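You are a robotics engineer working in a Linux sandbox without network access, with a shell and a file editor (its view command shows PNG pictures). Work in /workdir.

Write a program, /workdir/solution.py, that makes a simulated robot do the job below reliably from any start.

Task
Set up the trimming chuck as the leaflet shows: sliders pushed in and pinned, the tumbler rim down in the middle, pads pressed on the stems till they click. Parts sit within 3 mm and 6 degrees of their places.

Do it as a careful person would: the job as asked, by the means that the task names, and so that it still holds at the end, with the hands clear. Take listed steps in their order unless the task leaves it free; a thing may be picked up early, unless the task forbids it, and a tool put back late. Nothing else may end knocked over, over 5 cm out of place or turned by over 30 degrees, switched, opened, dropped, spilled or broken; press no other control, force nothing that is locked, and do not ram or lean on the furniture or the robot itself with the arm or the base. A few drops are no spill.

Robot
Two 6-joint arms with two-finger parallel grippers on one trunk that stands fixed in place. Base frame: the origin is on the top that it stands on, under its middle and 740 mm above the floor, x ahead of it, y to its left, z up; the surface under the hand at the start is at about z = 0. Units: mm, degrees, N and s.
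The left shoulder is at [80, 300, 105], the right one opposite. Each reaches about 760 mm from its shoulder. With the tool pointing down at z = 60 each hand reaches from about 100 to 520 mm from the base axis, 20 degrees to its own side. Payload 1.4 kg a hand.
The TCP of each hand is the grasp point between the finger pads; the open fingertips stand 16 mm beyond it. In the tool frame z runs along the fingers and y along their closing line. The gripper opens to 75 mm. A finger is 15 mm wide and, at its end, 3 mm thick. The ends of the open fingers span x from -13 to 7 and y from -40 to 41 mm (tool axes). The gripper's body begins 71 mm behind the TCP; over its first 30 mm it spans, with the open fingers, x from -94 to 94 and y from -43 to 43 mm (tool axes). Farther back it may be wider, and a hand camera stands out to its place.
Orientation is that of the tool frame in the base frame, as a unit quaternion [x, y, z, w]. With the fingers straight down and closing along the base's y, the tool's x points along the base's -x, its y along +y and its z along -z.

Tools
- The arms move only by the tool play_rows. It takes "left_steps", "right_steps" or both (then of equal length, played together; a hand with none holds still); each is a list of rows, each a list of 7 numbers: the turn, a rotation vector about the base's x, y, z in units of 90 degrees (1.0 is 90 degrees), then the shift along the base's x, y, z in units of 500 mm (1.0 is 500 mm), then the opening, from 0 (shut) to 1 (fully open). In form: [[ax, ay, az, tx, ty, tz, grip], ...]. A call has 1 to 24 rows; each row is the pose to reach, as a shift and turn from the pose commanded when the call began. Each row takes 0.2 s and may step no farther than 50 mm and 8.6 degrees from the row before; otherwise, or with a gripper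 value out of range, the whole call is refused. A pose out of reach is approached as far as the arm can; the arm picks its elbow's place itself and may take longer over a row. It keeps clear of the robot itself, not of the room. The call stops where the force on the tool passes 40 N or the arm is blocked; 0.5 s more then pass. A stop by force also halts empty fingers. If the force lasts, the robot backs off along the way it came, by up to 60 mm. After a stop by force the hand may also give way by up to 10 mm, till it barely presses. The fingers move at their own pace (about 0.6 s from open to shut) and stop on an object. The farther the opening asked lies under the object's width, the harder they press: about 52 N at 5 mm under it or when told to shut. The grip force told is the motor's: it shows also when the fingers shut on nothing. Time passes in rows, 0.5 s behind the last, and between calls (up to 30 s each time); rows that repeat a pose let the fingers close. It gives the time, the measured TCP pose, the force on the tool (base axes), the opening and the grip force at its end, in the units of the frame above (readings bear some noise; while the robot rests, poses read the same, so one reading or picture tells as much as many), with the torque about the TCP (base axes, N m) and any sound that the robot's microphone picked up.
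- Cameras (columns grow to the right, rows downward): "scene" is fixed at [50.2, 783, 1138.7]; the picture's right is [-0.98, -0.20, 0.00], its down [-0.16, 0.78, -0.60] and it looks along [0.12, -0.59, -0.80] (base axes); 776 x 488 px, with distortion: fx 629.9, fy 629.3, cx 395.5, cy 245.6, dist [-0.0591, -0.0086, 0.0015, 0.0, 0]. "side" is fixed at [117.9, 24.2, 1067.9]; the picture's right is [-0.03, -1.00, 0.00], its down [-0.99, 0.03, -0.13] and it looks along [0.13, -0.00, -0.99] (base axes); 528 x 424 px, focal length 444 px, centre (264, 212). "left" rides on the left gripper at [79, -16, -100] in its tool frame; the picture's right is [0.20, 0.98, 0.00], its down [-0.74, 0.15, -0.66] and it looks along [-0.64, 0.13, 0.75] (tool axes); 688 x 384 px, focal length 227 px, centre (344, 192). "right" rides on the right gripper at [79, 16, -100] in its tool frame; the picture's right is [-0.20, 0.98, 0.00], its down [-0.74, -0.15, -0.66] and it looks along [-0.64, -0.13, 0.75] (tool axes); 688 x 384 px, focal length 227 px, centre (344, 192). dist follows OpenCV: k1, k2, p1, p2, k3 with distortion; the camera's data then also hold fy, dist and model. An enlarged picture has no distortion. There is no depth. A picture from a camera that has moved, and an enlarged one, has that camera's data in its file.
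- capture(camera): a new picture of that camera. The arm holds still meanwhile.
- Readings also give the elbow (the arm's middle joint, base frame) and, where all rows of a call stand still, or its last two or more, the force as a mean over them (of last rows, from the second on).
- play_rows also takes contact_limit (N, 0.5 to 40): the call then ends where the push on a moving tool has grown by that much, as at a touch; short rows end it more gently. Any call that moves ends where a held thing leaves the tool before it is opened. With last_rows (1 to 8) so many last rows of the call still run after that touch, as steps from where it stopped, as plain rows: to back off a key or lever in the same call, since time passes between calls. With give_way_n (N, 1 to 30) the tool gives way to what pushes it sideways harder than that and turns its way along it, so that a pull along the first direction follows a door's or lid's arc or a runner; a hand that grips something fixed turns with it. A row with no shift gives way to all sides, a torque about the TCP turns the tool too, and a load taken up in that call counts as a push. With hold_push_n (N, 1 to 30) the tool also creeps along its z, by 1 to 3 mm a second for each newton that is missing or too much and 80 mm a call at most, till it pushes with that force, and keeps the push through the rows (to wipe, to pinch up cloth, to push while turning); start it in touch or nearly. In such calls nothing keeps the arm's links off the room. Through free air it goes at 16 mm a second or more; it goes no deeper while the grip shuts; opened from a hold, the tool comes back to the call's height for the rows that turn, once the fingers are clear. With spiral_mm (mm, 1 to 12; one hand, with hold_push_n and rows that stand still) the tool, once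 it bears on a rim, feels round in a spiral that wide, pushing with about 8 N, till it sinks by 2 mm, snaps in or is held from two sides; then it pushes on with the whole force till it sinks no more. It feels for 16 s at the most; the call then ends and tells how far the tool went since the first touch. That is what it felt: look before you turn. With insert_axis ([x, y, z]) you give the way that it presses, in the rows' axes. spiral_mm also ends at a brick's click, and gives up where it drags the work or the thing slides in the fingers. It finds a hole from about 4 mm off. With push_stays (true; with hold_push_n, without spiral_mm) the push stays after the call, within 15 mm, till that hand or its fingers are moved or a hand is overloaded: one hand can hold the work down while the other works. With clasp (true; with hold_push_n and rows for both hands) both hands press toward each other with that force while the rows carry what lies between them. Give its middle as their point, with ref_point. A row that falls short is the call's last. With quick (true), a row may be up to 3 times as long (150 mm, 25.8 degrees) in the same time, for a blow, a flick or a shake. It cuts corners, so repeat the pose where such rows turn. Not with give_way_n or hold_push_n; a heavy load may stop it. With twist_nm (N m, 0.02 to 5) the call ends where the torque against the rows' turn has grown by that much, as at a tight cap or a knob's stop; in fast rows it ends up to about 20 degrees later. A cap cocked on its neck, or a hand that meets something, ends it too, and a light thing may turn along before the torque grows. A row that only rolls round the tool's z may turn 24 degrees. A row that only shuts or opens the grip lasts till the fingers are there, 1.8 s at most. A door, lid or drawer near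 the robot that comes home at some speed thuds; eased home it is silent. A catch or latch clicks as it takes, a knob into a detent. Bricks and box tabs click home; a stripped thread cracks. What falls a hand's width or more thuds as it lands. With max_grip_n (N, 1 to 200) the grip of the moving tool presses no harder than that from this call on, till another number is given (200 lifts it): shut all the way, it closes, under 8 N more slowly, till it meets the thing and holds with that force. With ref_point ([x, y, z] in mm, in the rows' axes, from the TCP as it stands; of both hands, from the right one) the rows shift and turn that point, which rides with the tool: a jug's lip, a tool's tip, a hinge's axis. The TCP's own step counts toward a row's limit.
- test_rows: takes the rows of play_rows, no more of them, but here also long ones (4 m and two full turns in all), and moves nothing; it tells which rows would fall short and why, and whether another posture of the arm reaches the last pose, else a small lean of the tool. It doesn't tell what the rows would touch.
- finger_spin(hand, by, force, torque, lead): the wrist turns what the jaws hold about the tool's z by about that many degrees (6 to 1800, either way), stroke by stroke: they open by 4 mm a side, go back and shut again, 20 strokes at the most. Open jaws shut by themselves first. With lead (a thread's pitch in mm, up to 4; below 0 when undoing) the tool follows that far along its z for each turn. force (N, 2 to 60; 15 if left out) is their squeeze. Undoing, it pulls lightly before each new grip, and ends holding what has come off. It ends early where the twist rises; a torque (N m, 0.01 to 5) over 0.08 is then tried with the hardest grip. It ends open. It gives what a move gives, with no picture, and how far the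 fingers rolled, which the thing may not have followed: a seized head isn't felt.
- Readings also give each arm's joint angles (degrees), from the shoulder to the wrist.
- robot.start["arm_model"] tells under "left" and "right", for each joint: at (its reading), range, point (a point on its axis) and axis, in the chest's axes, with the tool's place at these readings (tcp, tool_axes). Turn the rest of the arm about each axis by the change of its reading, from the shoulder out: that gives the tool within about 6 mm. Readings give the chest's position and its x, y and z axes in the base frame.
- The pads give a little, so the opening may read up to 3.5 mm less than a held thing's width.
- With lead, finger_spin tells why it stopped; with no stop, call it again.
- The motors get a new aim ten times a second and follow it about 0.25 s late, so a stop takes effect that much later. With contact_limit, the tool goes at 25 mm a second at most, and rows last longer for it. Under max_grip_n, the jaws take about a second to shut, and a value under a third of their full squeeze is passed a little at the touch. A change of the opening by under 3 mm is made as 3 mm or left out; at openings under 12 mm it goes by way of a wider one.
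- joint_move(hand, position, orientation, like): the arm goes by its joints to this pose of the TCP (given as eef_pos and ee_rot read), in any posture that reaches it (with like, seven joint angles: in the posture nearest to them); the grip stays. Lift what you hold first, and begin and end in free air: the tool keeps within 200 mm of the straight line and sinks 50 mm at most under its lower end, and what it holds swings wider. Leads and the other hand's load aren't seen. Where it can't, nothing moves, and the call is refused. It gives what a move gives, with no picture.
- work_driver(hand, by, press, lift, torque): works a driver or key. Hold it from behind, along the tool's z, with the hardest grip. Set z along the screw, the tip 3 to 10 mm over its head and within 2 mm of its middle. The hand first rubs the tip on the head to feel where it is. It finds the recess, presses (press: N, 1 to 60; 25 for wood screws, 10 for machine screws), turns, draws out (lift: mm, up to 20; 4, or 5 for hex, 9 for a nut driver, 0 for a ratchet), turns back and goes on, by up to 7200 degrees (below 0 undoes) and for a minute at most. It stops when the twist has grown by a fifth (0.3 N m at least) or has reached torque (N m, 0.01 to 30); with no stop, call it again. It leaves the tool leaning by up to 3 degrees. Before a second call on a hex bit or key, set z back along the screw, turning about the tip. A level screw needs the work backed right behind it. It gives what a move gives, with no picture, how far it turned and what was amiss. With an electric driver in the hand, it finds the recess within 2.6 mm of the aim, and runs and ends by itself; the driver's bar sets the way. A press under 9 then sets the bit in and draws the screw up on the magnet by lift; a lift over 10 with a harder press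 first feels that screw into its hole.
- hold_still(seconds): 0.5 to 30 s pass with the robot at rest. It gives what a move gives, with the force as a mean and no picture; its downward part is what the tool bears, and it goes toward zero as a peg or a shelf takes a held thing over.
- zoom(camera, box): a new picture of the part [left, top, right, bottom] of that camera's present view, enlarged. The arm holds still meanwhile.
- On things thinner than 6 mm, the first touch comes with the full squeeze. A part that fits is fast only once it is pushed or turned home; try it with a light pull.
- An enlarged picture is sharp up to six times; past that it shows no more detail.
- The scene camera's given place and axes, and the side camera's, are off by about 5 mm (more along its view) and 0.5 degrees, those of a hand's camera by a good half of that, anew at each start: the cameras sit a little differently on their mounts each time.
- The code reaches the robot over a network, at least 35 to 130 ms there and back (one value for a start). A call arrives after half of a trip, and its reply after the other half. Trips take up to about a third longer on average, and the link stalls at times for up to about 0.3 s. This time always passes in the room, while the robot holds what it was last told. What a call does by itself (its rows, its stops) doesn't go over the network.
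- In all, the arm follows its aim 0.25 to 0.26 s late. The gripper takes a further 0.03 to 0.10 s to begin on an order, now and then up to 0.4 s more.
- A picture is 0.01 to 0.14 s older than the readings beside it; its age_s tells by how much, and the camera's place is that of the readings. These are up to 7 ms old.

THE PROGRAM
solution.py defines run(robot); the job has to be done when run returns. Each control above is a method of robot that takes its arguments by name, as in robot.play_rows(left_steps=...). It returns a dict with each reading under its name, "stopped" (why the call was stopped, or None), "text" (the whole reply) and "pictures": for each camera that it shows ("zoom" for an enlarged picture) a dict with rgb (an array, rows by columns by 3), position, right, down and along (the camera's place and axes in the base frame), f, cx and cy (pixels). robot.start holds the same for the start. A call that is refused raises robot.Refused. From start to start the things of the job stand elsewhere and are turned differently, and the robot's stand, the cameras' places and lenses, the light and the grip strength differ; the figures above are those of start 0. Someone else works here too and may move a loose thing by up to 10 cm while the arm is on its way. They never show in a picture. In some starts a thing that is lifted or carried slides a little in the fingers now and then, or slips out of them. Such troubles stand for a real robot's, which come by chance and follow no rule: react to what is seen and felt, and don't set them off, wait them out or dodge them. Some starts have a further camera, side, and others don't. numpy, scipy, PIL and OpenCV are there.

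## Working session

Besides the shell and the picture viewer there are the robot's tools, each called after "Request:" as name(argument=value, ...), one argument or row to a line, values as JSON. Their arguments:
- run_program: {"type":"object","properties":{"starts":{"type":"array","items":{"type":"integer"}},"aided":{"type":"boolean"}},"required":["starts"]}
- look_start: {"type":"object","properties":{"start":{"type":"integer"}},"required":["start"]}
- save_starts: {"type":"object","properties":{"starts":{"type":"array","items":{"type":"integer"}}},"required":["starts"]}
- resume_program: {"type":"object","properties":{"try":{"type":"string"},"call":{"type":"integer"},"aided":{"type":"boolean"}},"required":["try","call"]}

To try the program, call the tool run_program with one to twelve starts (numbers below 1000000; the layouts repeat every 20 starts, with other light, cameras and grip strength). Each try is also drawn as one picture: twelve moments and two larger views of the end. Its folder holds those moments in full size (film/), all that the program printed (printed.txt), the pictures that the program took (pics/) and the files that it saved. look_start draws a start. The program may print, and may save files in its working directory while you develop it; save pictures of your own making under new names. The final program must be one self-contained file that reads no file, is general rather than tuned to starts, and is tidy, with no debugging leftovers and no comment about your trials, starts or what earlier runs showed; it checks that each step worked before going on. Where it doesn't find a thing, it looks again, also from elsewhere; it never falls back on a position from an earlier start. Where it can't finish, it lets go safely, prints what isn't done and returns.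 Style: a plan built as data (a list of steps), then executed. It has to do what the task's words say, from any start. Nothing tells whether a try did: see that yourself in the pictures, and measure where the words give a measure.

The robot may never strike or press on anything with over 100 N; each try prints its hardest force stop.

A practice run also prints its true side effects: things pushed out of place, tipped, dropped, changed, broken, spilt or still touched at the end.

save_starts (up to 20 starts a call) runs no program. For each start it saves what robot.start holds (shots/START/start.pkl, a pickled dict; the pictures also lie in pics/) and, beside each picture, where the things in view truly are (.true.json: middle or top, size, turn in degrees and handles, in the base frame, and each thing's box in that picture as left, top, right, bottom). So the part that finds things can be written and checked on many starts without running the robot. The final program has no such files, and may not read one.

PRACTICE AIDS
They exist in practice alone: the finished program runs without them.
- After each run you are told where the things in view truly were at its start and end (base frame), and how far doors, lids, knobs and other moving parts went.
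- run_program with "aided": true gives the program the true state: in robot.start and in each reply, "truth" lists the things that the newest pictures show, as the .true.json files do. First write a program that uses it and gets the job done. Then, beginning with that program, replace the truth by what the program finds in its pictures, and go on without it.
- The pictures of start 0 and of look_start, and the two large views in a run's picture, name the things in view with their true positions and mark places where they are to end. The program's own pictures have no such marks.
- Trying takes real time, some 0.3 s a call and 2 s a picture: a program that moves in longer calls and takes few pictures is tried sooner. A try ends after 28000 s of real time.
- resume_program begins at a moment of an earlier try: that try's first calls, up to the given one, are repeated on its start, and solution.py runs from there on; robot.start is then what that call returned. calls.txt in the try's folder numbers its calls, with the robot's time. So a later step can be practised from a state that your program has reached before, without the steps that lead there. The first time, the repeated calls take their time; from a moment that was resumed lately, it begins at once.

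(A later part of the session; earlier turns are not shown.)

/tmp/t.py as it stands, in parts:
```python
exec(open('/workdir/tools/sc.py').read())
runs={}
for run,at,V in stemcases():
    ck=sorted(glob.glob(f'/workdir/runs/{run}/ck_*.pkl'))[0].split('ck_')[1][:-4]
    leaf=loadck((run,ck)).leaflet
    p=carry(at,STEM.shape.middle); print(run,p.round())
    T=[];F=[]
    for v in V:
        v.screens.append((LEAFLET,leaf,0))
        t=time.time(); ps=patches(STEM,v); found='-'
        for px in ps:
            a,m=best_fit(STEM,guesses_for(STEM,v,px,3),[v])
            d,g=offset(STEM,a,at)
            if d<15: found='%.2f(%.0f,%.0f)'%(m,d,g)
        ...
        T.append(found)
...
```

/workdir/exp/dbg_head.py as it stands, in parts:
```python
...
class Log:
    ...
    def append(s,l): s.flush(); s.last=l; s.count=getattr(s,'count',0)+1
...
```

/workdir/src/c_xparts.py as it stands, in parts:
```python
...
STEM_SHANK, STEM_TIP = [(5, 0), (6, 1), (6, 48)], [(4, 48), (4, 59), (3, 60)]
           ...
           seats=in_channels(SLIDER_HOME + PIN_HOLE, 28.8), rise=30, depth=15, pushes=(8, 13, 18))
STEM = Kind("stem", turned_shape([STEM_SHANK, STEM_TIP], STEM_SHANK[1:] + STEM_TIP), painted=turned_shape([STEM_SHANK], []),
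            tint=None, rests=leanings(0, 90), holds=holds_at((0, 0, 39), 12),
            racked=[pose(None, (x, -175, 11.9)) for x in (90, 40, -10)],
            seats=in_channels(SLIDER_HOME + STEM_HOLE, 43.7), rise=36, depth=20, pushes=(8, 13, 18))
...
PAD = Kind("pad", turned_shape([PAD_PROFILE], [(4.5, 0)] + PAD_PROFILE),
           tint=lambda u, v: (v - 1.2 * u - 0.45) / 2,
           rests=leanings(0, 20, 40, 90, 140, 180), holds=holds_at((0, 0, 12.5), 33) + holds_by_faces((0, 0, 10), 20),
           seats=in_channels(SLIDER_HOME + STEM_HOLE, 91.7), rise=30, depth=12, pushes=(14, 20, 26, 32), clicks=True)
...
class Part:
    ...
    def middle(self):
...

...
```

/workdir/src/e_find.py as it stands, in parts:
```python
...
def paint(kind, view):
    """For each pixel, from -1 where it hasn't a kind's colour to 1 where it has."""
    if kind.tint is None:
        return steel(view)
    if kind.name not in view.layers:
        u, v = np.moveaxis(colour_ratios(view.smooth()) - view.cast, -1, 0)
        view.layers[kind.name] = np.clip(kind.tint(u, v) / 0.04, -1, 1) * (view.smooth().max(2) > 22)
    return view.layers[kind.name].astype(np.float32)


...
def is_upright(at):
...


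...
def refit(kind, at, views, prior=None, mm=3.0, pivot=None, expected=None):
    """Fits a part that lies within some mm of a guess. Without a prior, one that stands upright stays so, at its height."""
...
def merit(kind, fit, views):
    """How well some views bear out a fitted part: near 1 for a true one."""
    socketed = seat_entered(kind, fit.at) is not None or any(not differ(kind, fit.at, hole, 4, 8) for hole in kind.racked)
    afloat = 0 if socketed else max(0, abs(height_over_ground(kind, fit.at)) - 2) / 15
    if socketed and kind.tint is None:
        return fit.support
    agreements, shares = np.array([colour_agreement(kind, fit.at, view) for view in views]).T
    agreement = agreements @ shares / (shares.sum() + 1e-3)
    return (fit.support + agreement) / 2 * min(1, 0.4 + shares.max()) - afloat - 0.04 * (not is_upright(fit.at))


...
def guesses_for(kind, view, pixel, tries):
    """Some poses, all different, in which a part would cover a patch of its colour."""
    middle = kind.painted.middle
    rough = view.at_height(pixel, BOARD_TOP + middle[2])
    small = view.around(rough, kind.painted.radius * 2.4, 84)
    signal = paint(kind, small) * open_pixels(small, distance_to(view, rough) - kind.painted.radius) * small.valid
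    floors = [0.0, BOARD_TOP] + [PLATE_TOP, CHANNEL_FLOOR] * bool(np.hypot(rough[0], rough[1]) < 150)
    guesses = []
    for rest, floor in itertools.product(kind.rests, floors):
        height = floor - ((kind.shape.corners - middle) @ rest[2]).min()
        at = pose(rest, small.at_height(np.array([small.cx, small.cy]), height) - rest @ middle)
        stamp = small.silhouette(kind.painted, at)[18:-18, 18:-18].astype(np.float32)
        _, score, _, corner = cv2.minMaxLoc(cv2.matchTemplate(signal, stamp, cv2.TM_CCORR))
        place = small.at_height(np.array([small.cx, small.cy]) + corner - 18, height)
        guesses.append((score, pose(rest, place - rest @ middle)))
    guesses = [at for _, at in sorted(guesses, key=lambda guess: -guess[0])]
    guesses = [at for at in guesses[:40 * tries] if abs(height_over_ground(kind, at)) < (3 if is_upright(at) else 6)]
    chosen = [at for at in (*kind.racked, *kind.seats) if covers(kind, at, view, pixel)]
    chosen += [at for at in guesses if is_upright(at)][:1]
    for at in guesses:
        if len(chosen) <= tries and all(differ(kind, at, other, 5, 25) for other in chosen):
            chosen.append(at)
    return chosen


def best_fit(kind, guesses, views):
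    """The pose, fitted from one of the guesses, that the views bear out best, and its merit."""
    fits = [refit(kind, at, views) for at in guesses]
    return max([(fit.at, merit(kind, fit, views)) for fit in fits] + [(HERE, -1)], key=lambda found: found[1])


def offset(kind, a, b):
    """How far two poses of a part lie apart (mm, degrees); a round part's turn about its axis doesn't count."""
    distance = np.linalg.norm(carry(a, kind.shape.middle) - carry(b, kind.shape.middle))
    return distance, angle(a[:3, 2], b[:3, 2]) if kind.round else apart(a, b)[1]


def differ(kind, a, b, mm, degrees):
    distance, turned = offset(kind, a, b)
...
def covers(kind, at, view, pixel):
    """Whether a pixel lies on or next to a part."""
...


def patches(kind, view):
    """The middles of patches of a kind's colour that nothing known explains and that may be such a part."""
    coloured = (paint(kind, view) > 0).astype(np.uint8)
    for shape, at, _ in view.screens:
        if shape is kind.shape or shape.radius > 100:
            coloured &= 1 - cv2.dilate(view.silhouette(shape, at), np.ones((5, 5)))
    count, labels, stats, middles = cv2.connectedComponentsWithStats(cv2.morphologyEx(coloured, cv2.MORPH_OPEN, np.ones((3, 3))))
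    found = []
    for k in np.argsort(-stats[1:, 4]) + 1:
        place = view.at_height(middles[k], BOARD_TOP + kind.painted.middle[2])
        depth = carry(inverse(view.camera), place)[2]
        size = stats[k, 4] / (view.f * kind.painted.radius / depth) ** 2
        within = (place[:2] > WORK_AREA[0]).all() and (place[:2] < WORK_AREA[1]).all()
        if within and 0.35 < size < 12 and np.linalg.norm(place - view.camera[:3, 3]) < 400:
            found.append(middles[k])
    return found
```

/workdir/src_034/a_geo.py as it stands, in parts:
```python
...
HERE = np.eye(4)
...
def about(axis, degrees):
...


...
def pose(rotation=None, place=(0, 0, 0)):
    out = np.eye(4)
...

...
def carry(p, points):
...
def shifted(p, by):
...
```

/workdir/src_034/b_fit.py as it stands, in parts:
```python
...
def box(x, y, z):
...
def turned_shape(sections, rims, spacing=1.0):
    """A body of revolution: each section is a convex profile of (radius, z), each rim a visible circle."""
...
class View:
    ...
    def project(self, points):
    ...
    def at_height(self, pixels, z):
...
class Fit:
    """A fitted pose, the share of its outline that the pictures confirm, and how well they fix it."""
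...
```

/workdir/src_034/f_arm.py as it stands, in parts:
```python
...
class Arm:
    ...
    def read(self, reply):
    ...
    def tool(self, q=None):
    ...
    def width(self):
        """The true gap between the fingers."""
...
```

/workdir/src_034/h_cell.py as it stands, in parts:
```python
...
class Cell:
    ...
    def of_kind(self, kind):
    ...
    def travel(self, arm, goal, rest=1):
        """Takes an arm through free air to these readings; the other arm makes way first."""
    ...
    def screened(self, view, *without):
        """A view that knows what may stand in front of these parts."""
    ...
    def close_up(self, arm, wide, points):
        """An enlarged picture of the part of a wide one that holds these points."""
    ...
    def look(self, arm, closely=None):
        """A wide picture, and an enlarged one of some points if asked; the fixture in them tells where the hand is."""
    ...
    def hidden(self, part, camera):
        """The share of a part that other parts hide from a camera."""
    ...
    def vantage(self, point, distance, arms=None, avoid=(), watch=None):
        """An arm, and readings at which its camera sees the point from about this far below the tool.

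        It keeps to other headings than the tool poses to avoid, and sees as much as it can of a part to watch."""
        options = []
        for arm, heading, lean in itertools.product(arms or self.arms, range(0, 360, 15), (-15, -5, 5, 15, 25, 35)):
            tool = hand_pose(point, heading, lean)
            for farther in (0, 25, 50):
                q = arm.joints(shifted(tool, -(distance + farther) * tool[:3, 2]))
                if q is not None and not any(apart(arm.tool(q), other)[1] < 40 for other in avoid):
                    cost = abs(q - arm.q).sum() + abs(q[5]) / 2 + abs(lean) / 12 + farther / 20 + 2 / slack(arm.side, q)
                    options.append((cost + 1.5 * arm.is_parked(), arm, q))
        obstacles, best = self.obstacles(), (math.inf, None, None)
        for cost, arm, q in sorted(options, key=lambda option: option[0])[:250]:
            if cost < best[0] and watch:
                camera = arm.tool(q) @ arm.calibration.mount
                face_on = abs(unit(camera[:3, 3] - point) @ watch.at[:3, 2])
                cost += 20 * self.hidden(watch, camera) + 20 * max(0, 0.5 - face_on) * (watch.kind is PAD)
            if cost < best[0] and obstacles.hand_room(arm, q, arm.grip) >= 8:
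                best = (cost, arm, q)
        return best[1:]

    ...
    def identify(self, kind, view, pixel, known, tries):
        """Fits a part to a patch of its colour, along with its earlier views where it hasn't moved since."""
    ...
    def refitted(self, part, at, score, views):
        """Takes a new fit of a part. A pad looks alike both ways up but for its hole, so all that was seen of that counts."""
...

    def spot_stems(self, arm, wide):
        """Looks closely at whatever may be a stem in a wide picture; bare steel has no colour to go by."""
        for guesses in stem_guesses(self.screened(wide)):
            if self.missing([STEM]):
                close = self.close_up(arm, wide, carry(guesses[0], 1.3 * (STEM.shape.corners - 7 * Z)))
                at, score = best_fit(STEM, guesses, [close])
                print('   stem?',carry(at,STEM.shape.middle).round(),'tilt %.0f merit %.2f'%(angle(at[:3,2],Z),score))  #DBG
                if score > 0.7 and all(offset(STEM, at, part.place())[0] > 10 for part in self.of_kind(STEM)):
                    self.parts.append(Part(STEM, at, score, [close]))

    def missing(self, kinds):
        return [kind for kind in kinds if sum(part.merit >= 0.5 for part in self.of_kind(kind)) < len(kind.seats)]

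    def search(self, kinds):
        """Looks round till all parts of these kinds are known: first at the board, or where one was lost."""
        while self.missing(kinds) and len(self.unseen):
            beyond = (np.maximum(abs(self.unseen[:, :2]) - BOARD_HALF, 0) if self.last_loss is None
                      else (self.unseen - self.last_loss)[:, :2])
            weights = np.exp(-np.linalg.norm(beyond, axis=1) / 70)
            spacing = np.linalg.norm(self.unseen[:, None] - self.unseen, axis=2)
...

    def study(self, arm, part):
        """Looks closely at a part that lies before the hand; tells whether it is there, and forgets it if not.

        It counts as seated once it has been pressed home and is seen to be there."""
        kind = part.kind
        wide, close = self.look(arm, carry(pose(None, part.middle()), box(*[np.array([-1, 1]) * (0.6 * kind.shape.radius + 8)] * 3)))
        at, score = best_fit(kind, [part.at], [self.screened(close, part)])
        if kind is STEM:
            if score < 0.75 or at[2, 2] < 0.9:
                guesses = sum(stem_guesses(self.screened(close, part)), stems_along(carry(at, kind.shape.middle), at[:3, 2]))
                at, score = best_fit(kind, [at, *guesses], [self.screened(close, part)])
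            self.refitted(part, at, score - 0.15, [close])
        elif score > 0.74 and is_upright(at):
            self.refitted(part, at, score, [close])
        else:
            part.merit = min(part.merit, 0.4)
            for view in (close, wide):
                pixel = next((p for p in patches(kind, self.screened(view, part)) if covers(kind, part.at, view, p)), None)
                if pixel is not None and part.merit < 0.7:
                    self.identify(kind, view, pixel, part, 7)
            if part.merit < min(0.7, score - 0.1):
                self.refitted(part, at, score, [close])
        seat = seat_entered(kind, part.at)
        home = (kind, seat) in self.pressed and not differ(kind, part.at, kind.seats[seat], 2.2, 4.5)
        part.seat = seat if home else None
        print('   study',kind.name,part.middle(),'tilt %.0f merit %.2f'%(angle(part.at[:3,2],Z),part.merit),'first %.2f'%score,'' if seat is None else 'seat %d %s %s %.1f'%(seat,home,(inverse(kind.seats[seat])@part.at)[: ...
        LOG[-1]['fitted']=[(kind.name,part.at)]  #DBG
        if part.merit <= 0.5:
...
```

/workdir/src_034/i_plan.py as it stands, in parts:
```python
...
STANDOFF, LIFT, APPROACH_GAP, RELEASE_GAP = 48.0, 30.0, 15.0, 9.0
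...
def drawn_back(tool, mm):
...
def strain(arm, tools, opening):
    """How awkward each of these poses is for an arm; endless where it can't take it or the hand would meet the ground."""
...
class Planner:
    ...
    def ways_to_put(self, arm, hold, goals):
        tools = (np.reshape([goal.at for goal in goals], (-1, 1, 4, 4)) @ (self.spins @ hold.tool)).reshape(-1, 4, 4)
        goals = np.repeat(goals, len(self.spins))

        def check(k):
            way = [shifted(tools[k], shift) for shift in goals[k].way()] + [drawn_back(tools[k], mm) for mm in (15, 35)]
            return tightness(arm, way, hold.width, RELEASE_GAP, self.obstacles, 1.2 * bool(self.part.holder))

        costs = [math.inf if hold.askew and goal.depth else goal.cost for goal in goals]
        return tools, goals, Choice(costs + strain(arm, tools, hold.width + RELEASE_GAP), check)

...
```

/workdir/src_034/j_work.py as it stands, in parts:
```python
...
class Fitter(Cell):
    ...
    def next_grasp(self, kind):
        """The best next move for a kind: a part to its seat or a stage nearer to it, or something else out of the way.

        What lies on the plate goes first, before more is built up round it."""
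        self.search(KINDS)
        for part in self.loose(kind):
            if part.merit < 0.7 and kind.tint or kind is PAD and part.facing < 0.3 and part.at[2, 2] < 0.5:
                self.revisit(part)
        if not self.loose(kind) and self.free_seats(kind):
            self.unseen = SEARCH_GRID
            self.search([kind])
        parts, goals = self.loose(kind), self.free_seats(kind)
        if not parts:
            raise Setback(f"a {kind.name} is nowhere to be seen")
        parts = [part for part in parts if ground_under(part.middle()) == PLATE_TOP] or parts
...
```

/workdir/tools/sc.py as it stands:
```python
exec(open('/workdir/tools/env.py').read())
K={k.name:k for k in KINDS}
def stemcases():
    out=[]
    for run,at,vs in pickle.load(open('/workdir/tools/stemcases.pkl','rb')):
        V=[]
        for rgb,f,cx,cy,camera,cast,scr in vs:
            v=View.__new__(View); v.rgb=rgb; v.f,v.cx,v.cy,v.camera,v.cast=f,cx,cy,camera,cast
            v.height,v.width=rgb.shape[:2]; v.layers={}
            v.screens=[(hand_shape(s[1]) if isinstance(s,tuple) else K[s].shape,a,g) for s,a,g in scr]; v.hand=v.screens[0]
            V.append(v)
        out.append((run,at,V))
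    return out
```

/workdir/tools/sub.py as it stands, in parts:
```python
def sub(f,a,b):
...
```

View /workdir/v/a.png

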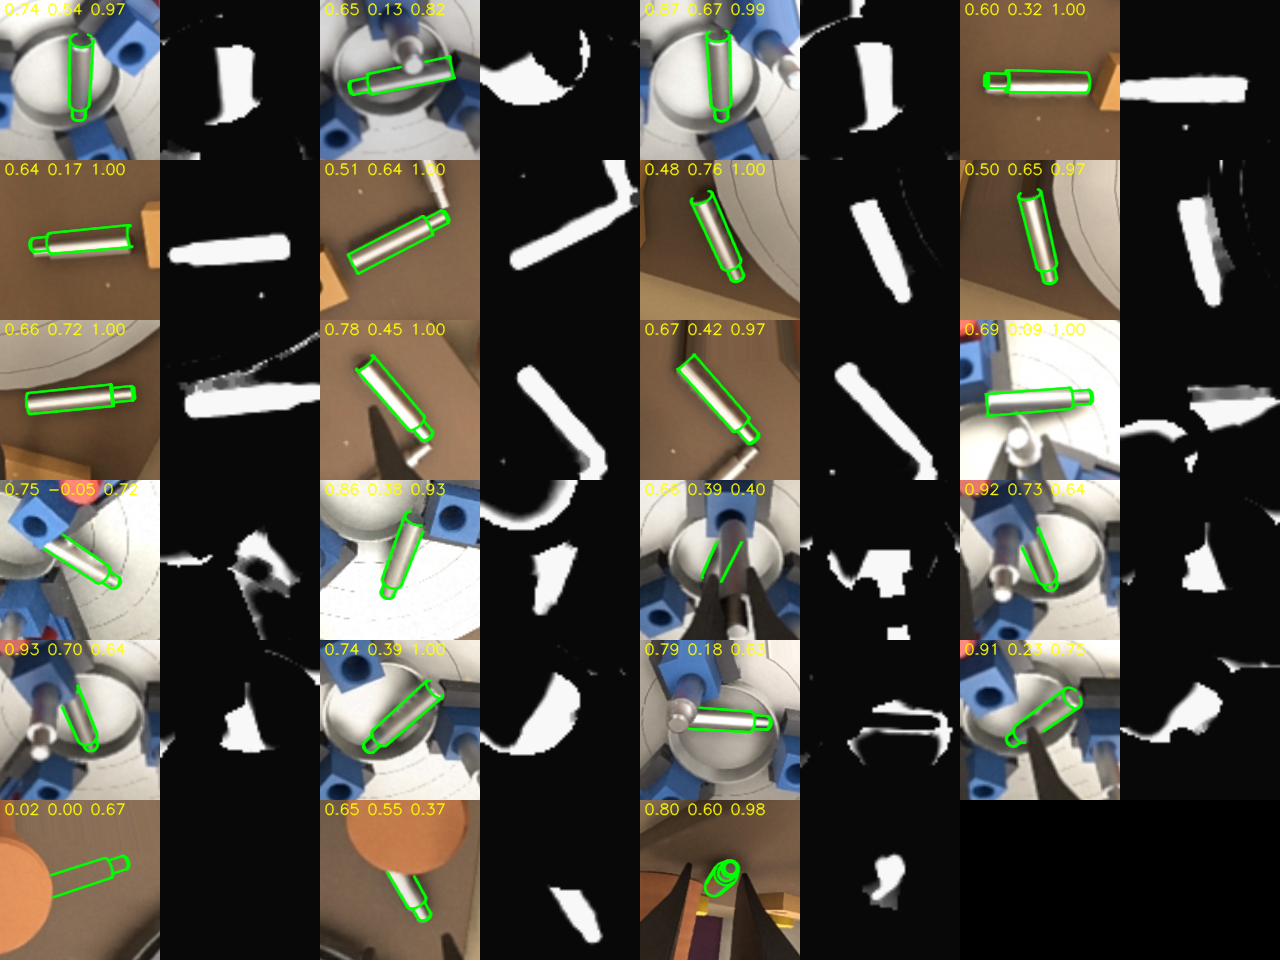

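```bash
cd /workdir; cat > /tmp/e.py <<'E'
exec(open('/workdir/tools/sub.py').read())
sub('src/c_xparts.py',''', painted=turned_shape([STEM_SHANK], []),
            tint=None,''',''',
            tint=None,''')
sub('src/e_find.py','''    if socketed and kind.tint is None:
        return fit.support
''','''    if socketed and kind.tint is None:
        return fit.support * min(1, fit.count / 40)
''')
sub('src/e_find.py','''    return (fit.support + agreement) / 2 * min''','''    if kind.tint is None:
        agreement = 0.35 + 0.6 * agreement
    return (fit.support + agreement) / 2 * min''')
sub('src/e_find.py','''if within and 0.35 < size < 12 and''','''if within and (0.35 < size < 12 if kind.tint else 0.12 < size < 3) and''')
sub('src/e_find.py','''    chosen += [at for at in guesses if is_upright(at)][:1]
''','''    chosen += [at for at in guesses if is_upright(at)][:1]
    if kind is STEM:
        chosen += [at @ turned for at in guesses[:1] for turned in (HERE, pose(about(X, 180), 60 * Z)) if at[2, 2] < 0.5]
''')
s=open('src/h_cell.py').read()
a=s.index('    def spot_stems'); b=s.index('    def missing')
open('src/h_cell.py','w').write(s[:a]+'''    def spot_stems(self, arm, wide):
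        """Looks closely at whatever may be a stem in a wide picture, and once more from another side."""
        known = list(self.parts)
        for pixel in patches(STEM, self.screened(wide))[:4]:
            place = wide.at_height(pixel, 24)
            close = self.close_up(arm, wide, place + box((-36, 36), (-36, 36), (0,)))
            LOG.append(dict(what='spot',views=[close],fit=Fit(HERE),reply=arm.reply,tool=arm.tool(),width=arm.width(),n=self.robot.n,place=place,parts=[(p.kind.name,p.place(),p.merit,p.seat,bool(p.holder)) for p in self.parts]))  #DBG
            self.identify(STEM, close, close.project(place), None, 6)
        for part in [part for part in self.of_kind(STEM) if part not in known]:
            arm, q = self.vantage(part.middle(), 80, avoid=[wide.hand[1]], watch=part)
            part.merit = 0
            if arm and self.missing([STEM]):
                self.travel(arm, q)
                close = self.close_look(arm, part)[1]
                self.identify(STEM, close, close.project(part.middle()), part, 6)
            if part.merit < 0.58 or len(part.views) < 2:
                self.parts.remove(part)

'''+s[b:])
sub('src/h_cell.py','''    def study(self, arm, part):''','''    def close_look(self, arm, part):
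        return self.look(arm, part.middle() + box(*[np.array([-1, 1]) * (0.6 * part.kind.shape.radius + 8)] * 3))

    def study(self, arm, part):''')
s=open('src/h_cell.py').read()
a=s.index('        wide, close = self.look(arm, carry(pose(None, part.middle())'); b=s.index('            self.refitted(part, at, score, [close])\n        else:')
open('src/h_cell.py','w').write(s[:a]+'''        wide, close = self.close_look(arm, part)
        at, score = best_fit(kind, [part.at], [self.screened(close, part)])
        if score > 0.74 and (is_upright(at) or kind is STEM and at[2, 2] > 0.99):
'''+s[b:])
sub('src/h_cell.py','''                pixel = next((p for p in patches(kind, self.screened(view, part)) if covers(kind, part.at, view, p)), None)
''','''                pixel = next((p for p in patches(kind, self.screened(view, part)) if covers(kind, part.at, view, p)),
                             None if kind.tint else view.project(part.middle()))
''')
sub('src/h_cell.py','''                cost += 20 * self.hidden(watch, camera) + 20 * max(0, 0.5 - face_on) * (watch.kind is PAD)
''','''                askew = {PAD: 0.5 - face_on, STEM: face_on - 0.4 - watch.at[2, 2]}.get(watch.kind, 0)
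                cost += 20 * (self.hidden(watch, camera) + max(0, askew))
''')
E
python /tmp/e.py; time python /tmp/t.py; grep -n "no place" -B12 runs/034_start4/out.txt | head -60 | cut -c1-200
```

```text
034_start2 [ 0.  8. 39.]
  T - - - - - - 0.40(9,119) - - 0.53(12,13) - - 0.53(10,14) - - - - - - - - - - -
  F 0.80[-21  36  73] 0.79[-21  35  74] 0.73[-262  299    6] 0.70[-21  35  74] 0.63[-21 -36  73] 0.63[-13  12  58] 0.60[-21  15  58] 0.59[-14  10  58] 0.58[12 75 58] 0.58[-9 12 58] 0.58[-21  15  58] 0.57[-15   9  58] 0.54[-13  16  58] 0.53[-263  295    5] 40
034_start4 [ -66. -177.   18.]
  T - - 0.40(14,3) 0.60(15,5) 0.52(14,5) 0.53(6,7) 0.53(5,6) 0.63(4,1) 0.69(4,2) 0.68(5,3) - - - 0.58(0,177) 0.57(14,5) - - -
  F 0.70[ -94 -205   19] 0.69[ -94 -194   18] 0.65[  83 -111   18] 0.63[  83 -110   18] 0.59[ -92 -214   18] 0.58[  94 -115    6] 0.54[ -96 -234   42] 0.54[ -92 -214   19] 0.52[ -95 -228   42] 0.48[ -94 -208   42] 0.47[  90 -103   17] 0.44 0.38 0.37 26
034_start4 [  83. -110.   18.]
  T - - - - 0.63(2,4) 0.52(3,8) - 0.49(1,174) 0.62(2,4) 0.63(1,175) 0.52(3,13)
  F 0.70[  69 -120   42] 0.69[ -65 -181   17] 0.63[ -65 -181   18] 0.58[  94 -115    6] 0.54[  65 -113   42] 0.53[ -66 -180   17] 0.49[ -65 -181   18] 0.49[  62 -110   42] 0.48[  62 -115   42] 0.46[-29 -93   7] 0.42 0.40 0.37 0.36 18
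034_start4 [ -98. -214.   18.]
  T 0.50(6,175) - 0.59(6,3) 0.57(7,178) 0.49(14,4) 0.58(7,175) - 0.54(6,2)
  F 0.65[-83  16  34] 0.57[ -58 -174    7] 0.53[ -94 -205    7] 0.49[ -90 -187   18] 0.48[ -94 -208   42] 0.46[ -64 -173   16] 0.38 0.36 0.21 9
034_start13 [19. 41. 40.]
  T - - - - - - - 0.65(5,15) - - 0.64(9,14) 0.46(14,156) - - - 0.59(7,17) 0.57(9,164) - 0.63(11,21) 0.45(9,168)
  F 0.88[-21 -35  74] 0.79[-21 -35  74] 0.76[-22 -36  74] 0.72[-21 -35  74] 0.69[42  0 74] 0.69[42  0 74] 0.68[-22 -36  74] 0.62[41 -1 74] 0.62[41 -1 74] 0.59[-237  157    6] 0.57[-263  -66   30] 0.55[18 35 58] 0.55[11 36 58] 0.55[-6 34 66] 37
032_start15 [ 2. -3. 39.]
  T - - 0.84(10,172) 0.83(13,170) 0.49(11,15) - 0.45(10,163) - 0.61(10,167) - - - 0.77(10,171) - - - 0.63(11,167) - - 0.76(10,170) 0.64(11,167) -
  F 0.90[-20 -35  74] 0.89[-20 -35  74] 0.84[-20 -35  74] 0.82[-21 -35  74] 0.81[-20 -35  74] 0.77[-21 -35  74] 0.75[-21  36  74] 0.66[-22 -34  74] 0.63[-11 -16  58] 0.60[-2 83 58] 0.54[ -9 -15  42] 0.53[-265  237    5] 0.53[ -8 -11  58] 0.52[-265  229    5] 53
034_start15 [-4. 10. 39.]
  T 0.52(8,9) 0.55(12,11) 0.57(13,10) 0.47(8,163) - - 0.53(8,15) 0.54(15,1) - - - - - - 0.50(14,8) 0.54(11,11) 0.46(10,162) - - - 0.48(14,164) 0.47(12,17)
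  F 0.93[-21  35  74] 0.80[ 81 -71  33] 0.77[ 79 -71  35] 0.76[-21  36  74] 0.76[ 81 -71  33] 0.76[ 80 -71  35] 0.74[ 77 -71  36] 0.73[-21  35  74] 0.73[ 78 -71  35] 0.64[ 77 -71  36] 0.62[ 80 -71  35] 0.56[-18   2  42] 0.55[-21   2  41] 0.54[-20   7  35] 48
034_start15 [ -95. -150.   18.]
  T - - - - - - - - - - 0.58(2,177) 0.64(1,1) 0.65(3,1) 0.64(2,3) - - - 0.52(4,6) 0.66(2,1) 0.64(1,1) 0.63(2,2)
  F 0.63[ 77 -71  35] 0.61[-262 -348    6] 0.59[-106 -126   16] 0.55[-213  110    6] 0.54[ -89 -168   42] 0.53[ 46 -76  36] 0.51[-264 -232    4] 0.50[-273 -319    5] 0.50[ -90 -170   42] 0.49[-16 -42  58] 0.48[-198   85    8] 0.47[ 99 -15   7] 0.46[116 -80   6] 0.46[-25 -60  66] 52
457-   id pad known [ 137. -321.   17.] tilt 35 merit 0.82 views 3
458-CK 642 look 126 t=784 cpu=247 MB 240
459- take stem [ -66.58 -178.53   19.3 ] left to None cost 27.0 lean 80
460-   study stem [ -66.52 -178.76   19.17] tilt 90 merit 0.59 first 0.74 
461-   study stem [ -67.1  -178.71   19.3 ] tilt 89 merit 0.61 first 0.76 
462-     approach [-0.01  2.58  0.13] [ 0.4   1.89 -1.5   0.74 -1.27 -1.6 ]
463-     approach [ 0.76  0.08 -1.67] [ 0.4   1.89 -1.5   0.74 -1.27 -1.6 ]
464-   closed 10.7 51.8 [ 0.52  0.   -1.77]
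465-   cannot bring 1 1 inf
466-   cannot bring 2 2 inf
467-   cannot bring 75 75 inf
468-   cannot bring 39 39 inf
469:Trouble with 'set stem 2 in its slider': there is no place for the stem
470-   cannot bring 2 2 inf
471-   cannot bring 75 75 inf
472-   cannot bring 39 39 inf
473:Trouble with 'set stem 2 in its slider': there is no place for the stem
474-   cannot bring 2 2 inf
475-   cannot bring 75 75 inf
476-   cannot bring 39 39 inf
477:Trouble with 'set stem 2 in its slider': there is no place for the stem
478-   cannot bring 0 0 inf
479-   cannot bring 75 75 inf
480-   cannot bring 39 39 inf
481:Trouble with 'set stem 2 in its slider': there is no place for the stem
482-   cannot bring 0 0 inf
483-   cannot bring 75 75 inf
484-   cannot bring 39 39 inf
485:Trouble with 'set stem 2 in its slider': there is no place for the stem
486-   cannot bring 75 75 inf
487-   cannot bring 39 39 inf
488:Trouble with 'put down what is held': there is no place for the stem
489-   cannot bring 75 75 inf
490-   cannot bring 39 39 inf
491:Trouble with 'put down what is held': there is no place for the stem
real	1m43.692s
user	1m42.417s
sys	0m1.933s
```

```bash
cd /workdir; cat > /tmp/e.py <<'E'
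exec(open('/workdir/tools/sub.py').read())
sub('src/e_find.py','''    if kind is STEM:
        chosen += [at @ turned for at in guesses[:1] for turned in (HERE, pose(about(X, 180), 60 * Z)) if at[2, 2] < 0.5]
''','')
sub('src/e_find.py','''    """The pose, fitted from one of the guesses, that the views bear out best, and its merit."""
    fits = [refit(kind, at, views) for at in guesses]
    return max([(fit.at, merit(kind, fit, views)) for fit in fits] + [(HERE, -1)], key=lambda found: found[1])
''','''    """The pose, fitted from one of the guesses, that the views bear out best, and its merit.

    A lying stem fits nearly as well anywhere along its line and either way round, so these poses are tried too."""
    def best_of(poses, so_far):
        fits = [refit(kind, at, views) for at in poses]
        return max([(fit.at, merit(kind, fit, views)) for fit in fits] + [so_far], key=lambda found: found[1])

    at, score = best_of(guesses, (HERE, -1))
    if kind is STEM and at[2, 2] < 0.7:
        return best_of([at @ pose(about(X, flip), (shift + flip / 3) * Z) for flip in (0, 180) for shift in range(-12, 13, 4)], (at, score))
    return at, score
''')
sub('src/i_plan.py','''        goals = np.repeat(goals, len(self.spins))

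        def check(k):
            way = [shifted(tools[k], shift) for shift in goals[k].way()] + [drawn_back(tools[k], mm) for mm in (15, 35)]
''','''        goals = np.repeat(goals, len(self.spins))
        lowest = tools.copy()
        lowest[:, 2, 3] += [2.5 * bool(self.part.holder and not goal.depth) for goal in goals]

        def check(k):
            way = [shifted(lowest[k], shift) for shift in goals[k].way()] + [drawn_back(lowest[k], mm) for mm in (15, 35)]
''')
sub('src/i_plan.py','strain(arm, tools, hold.width + RELEASE_GAP)','strain(arm, lowest, hold.width + RELEASE_GAP)')
sub('src/j_work.py','''            if part.merit < 0.7 and kind.tint or kind is PAD''','''            if part.merit < 0.7 and (kind.tint or not is_upright(part.at)) or kind is PAD''')
E
python /tmp/e.py; time python /tmp/t.py | grep -v '^  F'; echo '{"seed":3,"most":1,"near":0.1,"p":{"stem":0.4}}' > drop.json; ./build.sh drop
```

```text
034_start2 [ 0.  8. 39.]
  T - - - - - - 0.41(9,58) - 0.55(7,20) 0.54(10,12) - - 0.55(10,13) - - - - - - - - - - -
034_start4 [ -66. -177.   18.]
  T - - 0.53(13,6) - 0.52(14,5) 0.53(6,7) 0.53(5,6) 0.64(12,178) 0.72(5,3) 0.69(4,3) - - - 0.58(0,177) 0.55(13,8) - - -
034_start4 [  83. -110.   18.]
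  T - - - - 0.64(2,2) - - - 0.63(1,2) 0.63(1,175) 0.57(3,172)
034_start4 [ -98. -214.   18.]
  T 0.53(2,1) - 0.59(6,3) 0.57(7,178) 0.59(14,5) 0.62(8,4) - 0.57(12,178)
034_start13 [19. 41. 40.]
  T - 0.55(8,18) - - - - - 0.69(4,9) - 0.48(11,23) 0.68(8,8) 0.62(14,159) - 0.64(11,15) - 0.60(4,9) 0.61(6,10) - 0.68(8,13) 0.52(5,167)
032_start15 [ 2. -3. 39.]
  T - 0.58(13,174) 0.86(10,176) 0.86(10,175) 0.56(7,10) 0.53(10,145) 0.62(4,15) 0.87(13,170) 0.75(7,171) - - - 0.87(13,171) - - 0.70(6,165) 0.76(7,170) - - 0.86(13,170) 0.71(6,11) -
034_start15 [-4. 10. 39.]
  T 0.52(8,9) 0.59(9,9) 0.62(7,10) 0.52(7,23) 0.50(13,17) - 0.53(5,19) 0.65(12,180) - - - - - 0.57(7,159) 0.50(14,166) 0.55(5,16) 0.52(6,12) - - - 0.50(8,18) 0.50(7,15)
034_start15 [ -95. -150.   18.]
  T - - - - - - - - - 0.65(3,2) 0.60(2,177) 0.64(1,1) 0.65(3,2) 0.67(3,176) - - 0.61(3,1) 0.58(3,1) 0.66(2,1) 0.64(1,1) 0.63(3,177)
real	3m3.226s
user	3m1.873s
sys	0m1.907s
```

Request:
run_program(
  starts=[2,4,13,15,9],
)

```text
start 2: the program ran to its end; ended at 4596 s after 2787 calls; force stops 0; side effects: none; picture: runs/035_start2/film.png
truly, at the start (base frame, mm): jaw slider middle [448.0, 225.0, 26.0], turned 0.0 degrees; locking pin middle [488.0, 301.0, 29.0], turned -27.0 degrees; jaw stem middle [445.0, -125.0, 42.0], turned -90.0 degrees; jaw slider middle [360.0, 225.0, 26.0], turned 0.0 degrees; locking pin middle [390.0, 315.0, 30.0], turned -90.0 degrees; jaw stem middle [395.0, -125.0, 42.0], turned -90.0 degrees; jaw slider middle [272.0, 225.0, 26.0], turned 0.0 degrees; locking pin middle [335.0, 315.0, 30.0], turned -90.0 degrees; jaw stem middle [345.0, -125.0, 42.0], turned -90.0 degrees; upturned tumbler middle [260.0, -140.0, 55.0], turned -90.0 degrees; jaw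 pad middle [406.0, -192.0, 22.0], turned -161.0 degrees; jaw pad middle [341.0, -272.0, 16.0], turned 88.0 degrees; jaw pad middle [314.0, -205.0, 22.0], turned 90.0 degrees; chuck plate middle [355.0, 50.0, 28.0], turned -90.0 degrees; chuck board middle [355.0, 50.0, 14.0], turned -90.0 degrees; chuck leaflet middle [626.0, 85.0, 133.0], turned -86.0 degrees
truly, at the end (base frame, mm): jaw slider middle [414.0, 50.0, 50.0], turned 1.0 degrees; jaw stem middle [395.0, 50.0, 74.0], turned -76.0 degrees; jaw slider middle [325.0, -1.0, 50.0], turned -119.0 degrees; locking pin middle [429.0, 50.0, 46.0], turned -97.0 degrees; jaw stem middle [296.0, -29.0, 45.0], turned -9.0 degrees; jaw slider middle [326.0, 101.0, 50.0], turned 120.0 degrees; locking pin middle [318.0, -14.0, 46.0], turned 155.0 degrees; jaw stem middle [334.0, 14.0, 74.0], turned -45.0 degrees; upturned tumbler middle [260.0, -140.0, 55.0], turned -90.0 degrees; jaw pad middle [406.0, -192.0, 22.0], turned -161.0 degrees; jaw pad middle [341.0, -272.0, 16.0], turned 88.0 degrees; jaw pad middle [314.0, -205.0, 22.0], turned 90.0 degrees; orange t-shirt middle [364.0, 632.0, 32.0], its own corners (two of the hem, then the upper outer ends) [[359.0, 711.0, 1.0], [369.0, 639.0, 1.0], [266.0, 582.0, 1.0], [441.0, 687.0, 1.0]], the middle of its top edge [342.0, 548.0, 5.0], 21% lying open; chuck plate middle [355.0, 50.0, 28.0], turned -90.0 degrees; chuck board middle [355.0, 50.0, 14.0], turned -90.0 degrees
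DROP stem [-32.15 -50.42 154.3 ]
Trouble with 'set stem 1 in its slider': the right arm was stopped: the thing left the tool
The stem has slipped out of the right hand.
Trouble with 'set stem 3 in its slider': a stem is nowhere to be seen
Trouble with 'set stem 3 in its slider': a stem is nowhere to be seen
Trouble with 'set stem 3 in its slider': a stem is nowhere to be seen
Trouble with 'set stem 3 in its slider': a stem is nowhere to be seen
Trouble with 'set stem 3 in its slider': a stem is nowhere to be seen
Trouble with 'set stem 3 in its slider': a stem is nowhere to be seen
Trouble with 'set stem 3 in its slider': a stem is nowhere to be seen
Trouble with 'set stem 3 in its slider': a stem is nowhere to be seen
Trouble with 'set stem 3 in its slider': a stem is nowhere to be seen
Trouble with 'set stem 3 in its slider': a stem is nowhere to be seen
Trouble with 'set stem 3 in its slider': a stem is nowhere to be seen
Trouble with 'set stem 3 in its slider': a stem is nowhere to be seen
Not done: set stem 3 in its slider; set the tumbler rim down in the middle; press pad 1 on till it clicks; press pad 2 on till it clicks; press pad 3 on till it clicks; check the chuck

start 4: the program ran to its end; ended at 659 s after 440 calls; force stops 0; side effects: none; picture: runs/035_start4/film.png
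truly, at the start (base frame, mm): jaw slider middle [453.0, 232.0, 26.0], turned 111.0 degrees; locking pin middle [445.0, 315.0, 30.0], turned -90.0 degrees; jaw stem middle [445.0, -125.0, 42.0], turned -90.0 degrees; jaw slider middle [368.0, 262.0, 26.0], turned 76.0 degrees; locking pin middle [390.0, 315.0, 30.0], turned -90.0 degrees; jaw stem middle [395.0, -125.0, 42.0], turned -90.0 degrees; jaw slider middle [219.0, 242.0, 26.0], turned 126.0 degrees; locking pin middle [335.0, 315.0, 30.0], turned -90.0 degrees; jaw stem middle [345.0, -125.0, 42.0], turned -90.0 degrees; upturned tumbler middle [182.0, -137.0, 43.0], turned 89.0 degrees; jaw pad middle [450.0, -205.0, 22.0], turned 90.0 degrees; jaw pad middle [493.0, -271.0, 17.0], turned -155.0 degrees; jaw pad middle [310.0, -236.0, 22.0], turned 14.0 degrees; chuck plate middle [355.0, 50.0, 28.0], turned -90.0 degrees; chuck leaflet middle [638.0, 164.0, 133.0], turned -91.0 degrees; chuck board middle [355.0, 50.0, 14.0], turned -90.0 degrees
truly, at the end (base frame, mm): jaw slider middle [325.0, -1.0, 50.0], turned -119.0 degrees; locking pin middle [318.0, 114.0, 46.0], turned -157.0 degrees; jaw stem middle [396.0, 50.0, 74.0], turned -45.0 degrees; jaw slider middle [414.0, 50.0, 50.0], turned 0.0 degrees; locking pin middle [429.0, 50.0, 46.0], turned -102.0 degrees; jaw stem middle [334.0, 85.0, 74.0], turned -45.0 degrees; jaw slider middle [325.0, 101.0, 50.0], turned 120.0 degrees; locking pin middle [318.0, -14.0, 46.0], turned 132.0 degrees; jaw stem middle [334.0, 15.0, 74.0], turned -46.0 degrees; upturned tumbler middle [354.0, 50.0, 71.0], turned 165.0 degrees; jaw pad middle [334.0, 85.0, 102.0], turned -177.0 degrees; jaw pad middle [396.0, 50.0, 102.0], turned -62.0 degrees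; jaw pad middle [334.0, 15.0, 102.0], turned 75.0 degrees; orange t-shirt middle [364.0, 632.0, 32.0], its own corners (two of the hem, then the upper outer ends) [[359.0, 711.0, 1.0], [369.0, 639.0, 1.0], [266.0, 582.0, 1.0], [441.0, 687.0, 1.0]], the middle of its top edge [342.0, 548.0, 5.0], 21% lying open; chuck plate middle [355.0, 50.0, 28.0], turned -90.0 degrees; chuck board middle [355.0, 50.0, 14.0], turned -90.0 degrees
DROP stem [-20.87 -35.13 105.01]
Trouble with 'set stem 1 in its slider': the right arm was stopped: the thing left the tool
The chuck is set up.

start 13: the program ran to its end; ended at 1196 s after 661 calls; force stops 0; side effects: none; picture: runs/035_start13/film.png
truly, at the start (base frame, mm): jaw slider middle [398.0, 225.0, 26.0], turned 0.0 degrees; locking pin middle [395.0, 315.0, 30.0], turned -90.0 degrees; jaw stem middle [395.0, -125.0, 42.0], turned -90.0 degrees; jaw slider middle [305.0, 205.0, 26.0], turned -165.0 degrees; locking pin middle [340.0, 315.0, 30.0], turned -90.0 degrees; jaw stem middle [345.0, -125.0, 42.0], turned -90.0 degrees; jaw slider middle [138.0, 230.0, 14.0], turned 84.0 degrees; locking pin middle [285.0, 315.0, 30.0], turned -90.0 degrees; jaw stem middle [295.0, -125.0, 42.0], turned -90.0 degrees; upturned tumbler middle [210.0, -140.0, 55.0], turned -90.0 degrees; jaw pad middle [442.0, -236.0, 22.0], turned 19.0 degrees; jaw pad middle [332.0, -205.0, 22.0], turned 90.0 degrees; jaw pad middle [264.0, -205.0, 22.0], turned 90.0 degrees; chuck plate middle [305.0, 50.0, 28.0], turned -90.0 degrees; chuck board middle [305.0, 50.0, 14.0], turned -90.0 degrees; chuck leaflet middle [589.0, 34.0, 133.0], turned -89.0 degrees
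truly, at the end (base frame, mm): jaw slider middle [275.0, -2.0, 50.0], turned -120.0 degrees; locking pin middle [268.0, 114.0, 46.0], turned -151.0 degrees; jaw stem middle [284.0, 14.0, 74.0], turned -30.0 degrees; jaw slider middle [276.0, 101.0, 50.0], turned 120.0 degrees; locking pin middle [268.0, -14.0, 46.0], turned 150.0 degrees; jaw stem middle [345.0, 50.0, 74.0], turned 151.0 degrees; jaw slider middle [364.0, 50.0, 50.0], turned 0.0 degrees; locking pin middle [379.0, 50.0, 46.0], turned -90.0 degrees; jaw stem middle [285.0, 86.0, 74.0], turned -75.0 degrees; upturned tumbler middle [304.0, 51.0, 71.0], turned -57.0 degrees; jaw pad middle [284.0, 14.0, 102.0], turned 66.0 degrees; jaw pad middle [285.0, 86.0, 102.0], turned -180.0 degrees; jaw pad middle [345.0, 50.0, 102.0], turned 89.0 degrees; orange t-shirt middle [314.0, 632.0, 32.0], its own corners (two of the hem, then the upper outer ends) [[309.0, 711.0, 1.0], [319.0, 639.0, 1.0], [216.0, 582.0, 1.0], [391.0, 687.0, 1.0]], the middle of its top edge [292.0, 548.0, 5.0], 21% lying open; chuck plate middle [305.0, 50.0, 28.0], turned -90.0 degrees; chuck board middle [305.0, 50.0, 14.0], turned -90.0 degrees
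DROP stem [   3.35 -136.9   150.26]
Trouble with 'set stem 1 in its slider': the right arm was stopped: the thing left the tool
The stem has slipped out of the right hand.
The chuck is set up.

start 15: the program ran to its end; ended at 606 s after 420 calls; force stops 0; side effects: none; picture: runs/035_start15/film.png
truly, at the start (base frame, mm): jaw slider middle [490.0, 204.0, 26.0], turned -5.0 degrees; locking pin middle [445.0, 265.0, 30.0], turned -90.0 degrees; jaw stem middle [445.0, -175.0, 42.0], turned -90.0 degrees; jaw slider middle [363.0, 204.0, 26.0], turned -105.0 degrees; locking pin middle [390.0, 265.0, 30.0], turned -90.0 degrees; jaw stem middle [395.0, -175.0, 42.0], turned -90.0 degrees; jaw slider middle [296.0, 173.0, 26.0], turned 16.0 degrees; locking pin middle [335.0, 265.0, 30.0], turned -90.0 degrees; jaw stem middle [345.0, -175.0, 42.0], turned -90.0 degrees; upturned tumbler middle [167.0, -172.0, 43.0], turned -133.0 degrees; jaw pad middle [450.0, -255.0, 22.0], turned 90.0 degrees; jaw pad middle [473.0, -306.0, 22.0], turned 174.0 degrees; jaw pad middle [314.0, -263.0, 22.0], turned 128.0 degrees; orange t-shirt middle [364.0, 582.0, 32.0], its own corners (two of the hem, then the upper outer ends) [[359.0, 661.0, 1.0], [369.0, 589.0, 1.0], [266.0, 532.0, 1.0], [441.0, 637.0, 1.0]], the middle of its top edge [342.0, 498.0, 5.0], 21% lying open; chuck plate middle [355.0, 0.0, 28.0], turned -90.0 degrees; chuck board middle [355.0, 0.0, 14.0], turned -90.0 degrees
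truly, at the end (base frame, mm): jaw slider middle [414.0, 0.0, 50.0], turned 0.0 degrees; locking pin middle [429.0, 0.0, 46.0], turned -86.0 degrees; jaw stem middle [395.0, 0.0, 74.0], turned -59.0 degrees; jaw slider middle [325.0, 51.0, 50.0], turned 120.0 degrees; locking pin middle [318.0, 64.0, 46.0], turned -150.0 degrees; jaw stem middle [334.0, -36.0, 74.0], turned -59.0 degrees; jaw slider middle [325.0, -51.0, 50.0], turned -120.0 degrees; locking pin middle [317.0, -64.0, 46.0], turned 141.0 degrees; jaw stem middle [334.0, 35.0, 74.0], turned -77.0 degrees; upturned tumbler middle [354.0, 1.0, 71.0], turned -132.0 degrees; jaw pad middle [334.0, -36.0, 102.0], turned 136.0 degrees; jaw pad middle [334.0, 35.0, 102.0], turned -76.0 degrees; jaw pad middle [395.0, 0.0, 102.0], turned 143.0 degrees; orange t-shirt middle [364.0, 582.0, 32.0], its own corners (two of the hem, then the upper outer ends) [[359.0, 661.0, 1.0], [369.0, 589.0, 1.0], [266.0, 532.0, 1.0], [441.0, 637.0, 1.0]], the middle of its top edge [342.0, 498.0, 5.0], 21% lying open; chuck plate middle [355.0, 0.0, 28.0], turned -90.0 degrees; chuck board middle [355.0, 0.0, 14.0], turned -90.0 degrees
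The chuck is set up.

start 9: the program ran to its end; ended at 1048 s after 566 calls; force stops 0; side effects: none; picture: runs/035_start9/film.png
truly, at the start (base frame, mm): jaw slider middle [447.0, 220.0, 26.0], turned -88.0 degrees; locking pin middle [485.0, 317.0, 21.0], turned 91.0 degrees; jaw stem middle [445.0, -125.0, 42.0], turned -90.0 degrees; jaw slider middle [360.0, 225.0, 26.0], turned 0.0 degrees; locking pin middle [390.0, 315.0, 30.0], turned -90.0 degrees; jaw stem middle [395.0, -125.0, 42.0], turned -90.0 degrees; jaw slider middle [197.0, 209.0, 14.0], turned 90.0 degrees; locking pin middle [335.0, 315.0, 30.0], turned -90.0 degrees; jaw stem middle [345.0, -125.0, 42.0], turned -90.0 degrees; upturned tumbler middle [227.0, -119.0, 55.0], turned 102.0 degrees; jaw pad middle [478.0, -219.0, 22.0], turned 150.0 degrees; jaw pad middle [334.0, -270.0, 17.0], turned 100.0 degrees; jaw pad middle [230.0, -189.0, 22.0], turned 159.0 degrees; chuck plate middle [355.0, 50.0, 28.0], turned -90.0 degrees; chuck board middle [355.0, 50.0, 14.0], turned -90.0 degrees; chuck leaflet middle [623.0, 76.0, 133.0], turned -92.0 degrees
truly, at the end (base frame, mm): jaw slider middle [325.0, 101.0, 50.0], turned 120.0 degrees; locking pin middle [318.0, 114.0, 46.0], turned 179.0 degrees; jaw stem middle [334.0, 85.0, 74.0], turned -61.0 degrees; jaw slider middle [325.0, -1.0, 50.0], turned -120.0 degrees; locking pin middle [429.0, 50.0, 46.0], turned -86.0 degrees; jaw stem middle [400.0, -202.0, 18.0], turned 105.0 degrees; jaw slider middle [414.0, 50.0, 50.0], turned 0.0 degrees; locking pin middle [318.0, -14.0, 46.0], turned 155.0 degrees; jaw stem middle [334.0, 15.0, 74.0], turned -75.0 degrees; upturned tumbler middle [227.0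, -119.0, 55.0], turned 102.0 degrees; jaw pad middle [259.0, 274.0, 22.0], turned -123.0 degrees; jaw pad middle [399.0, 237.0, 22.0], turned -102.0 degrees; jaw pad middle [230.0, -189.0, 22.0], turned 159.0 degrees; orange t-shirt middle [364.0, 632.0, 32.0], its own corners (two of the hem, then the upper outer ends) [[359.0, 711.0, 1.0], [369.0, 639.0, 1.0], [266.0, 582.0, 1.0], [441.0, 687.0, 1.0]], the middle of its top edge [342.0, 548.0, 5.0], 21% lying open; chuck plate middle [355.0, 50.0, 28.0], turned -90.0 degrees; chuck board middle [355.0, 50.0, 14.0], turned -90.0 degrees
DROP stem [  14.8  -127.54  161.89]
Trouble with 'set stem 2 in its slider': the right arm was stopped: the thing left the tool
The stem has slipped out of the right hand.
Trouble with 'set stem 3 in its slider': no hand can bring a stem to its place
Not done: set stem 3 in its slider; set the tumbler rim down in the middle; press pad 1 on till it clicks; press pad 2 on till it clicks; press pad 3 on till it clicks; check the chuck
```

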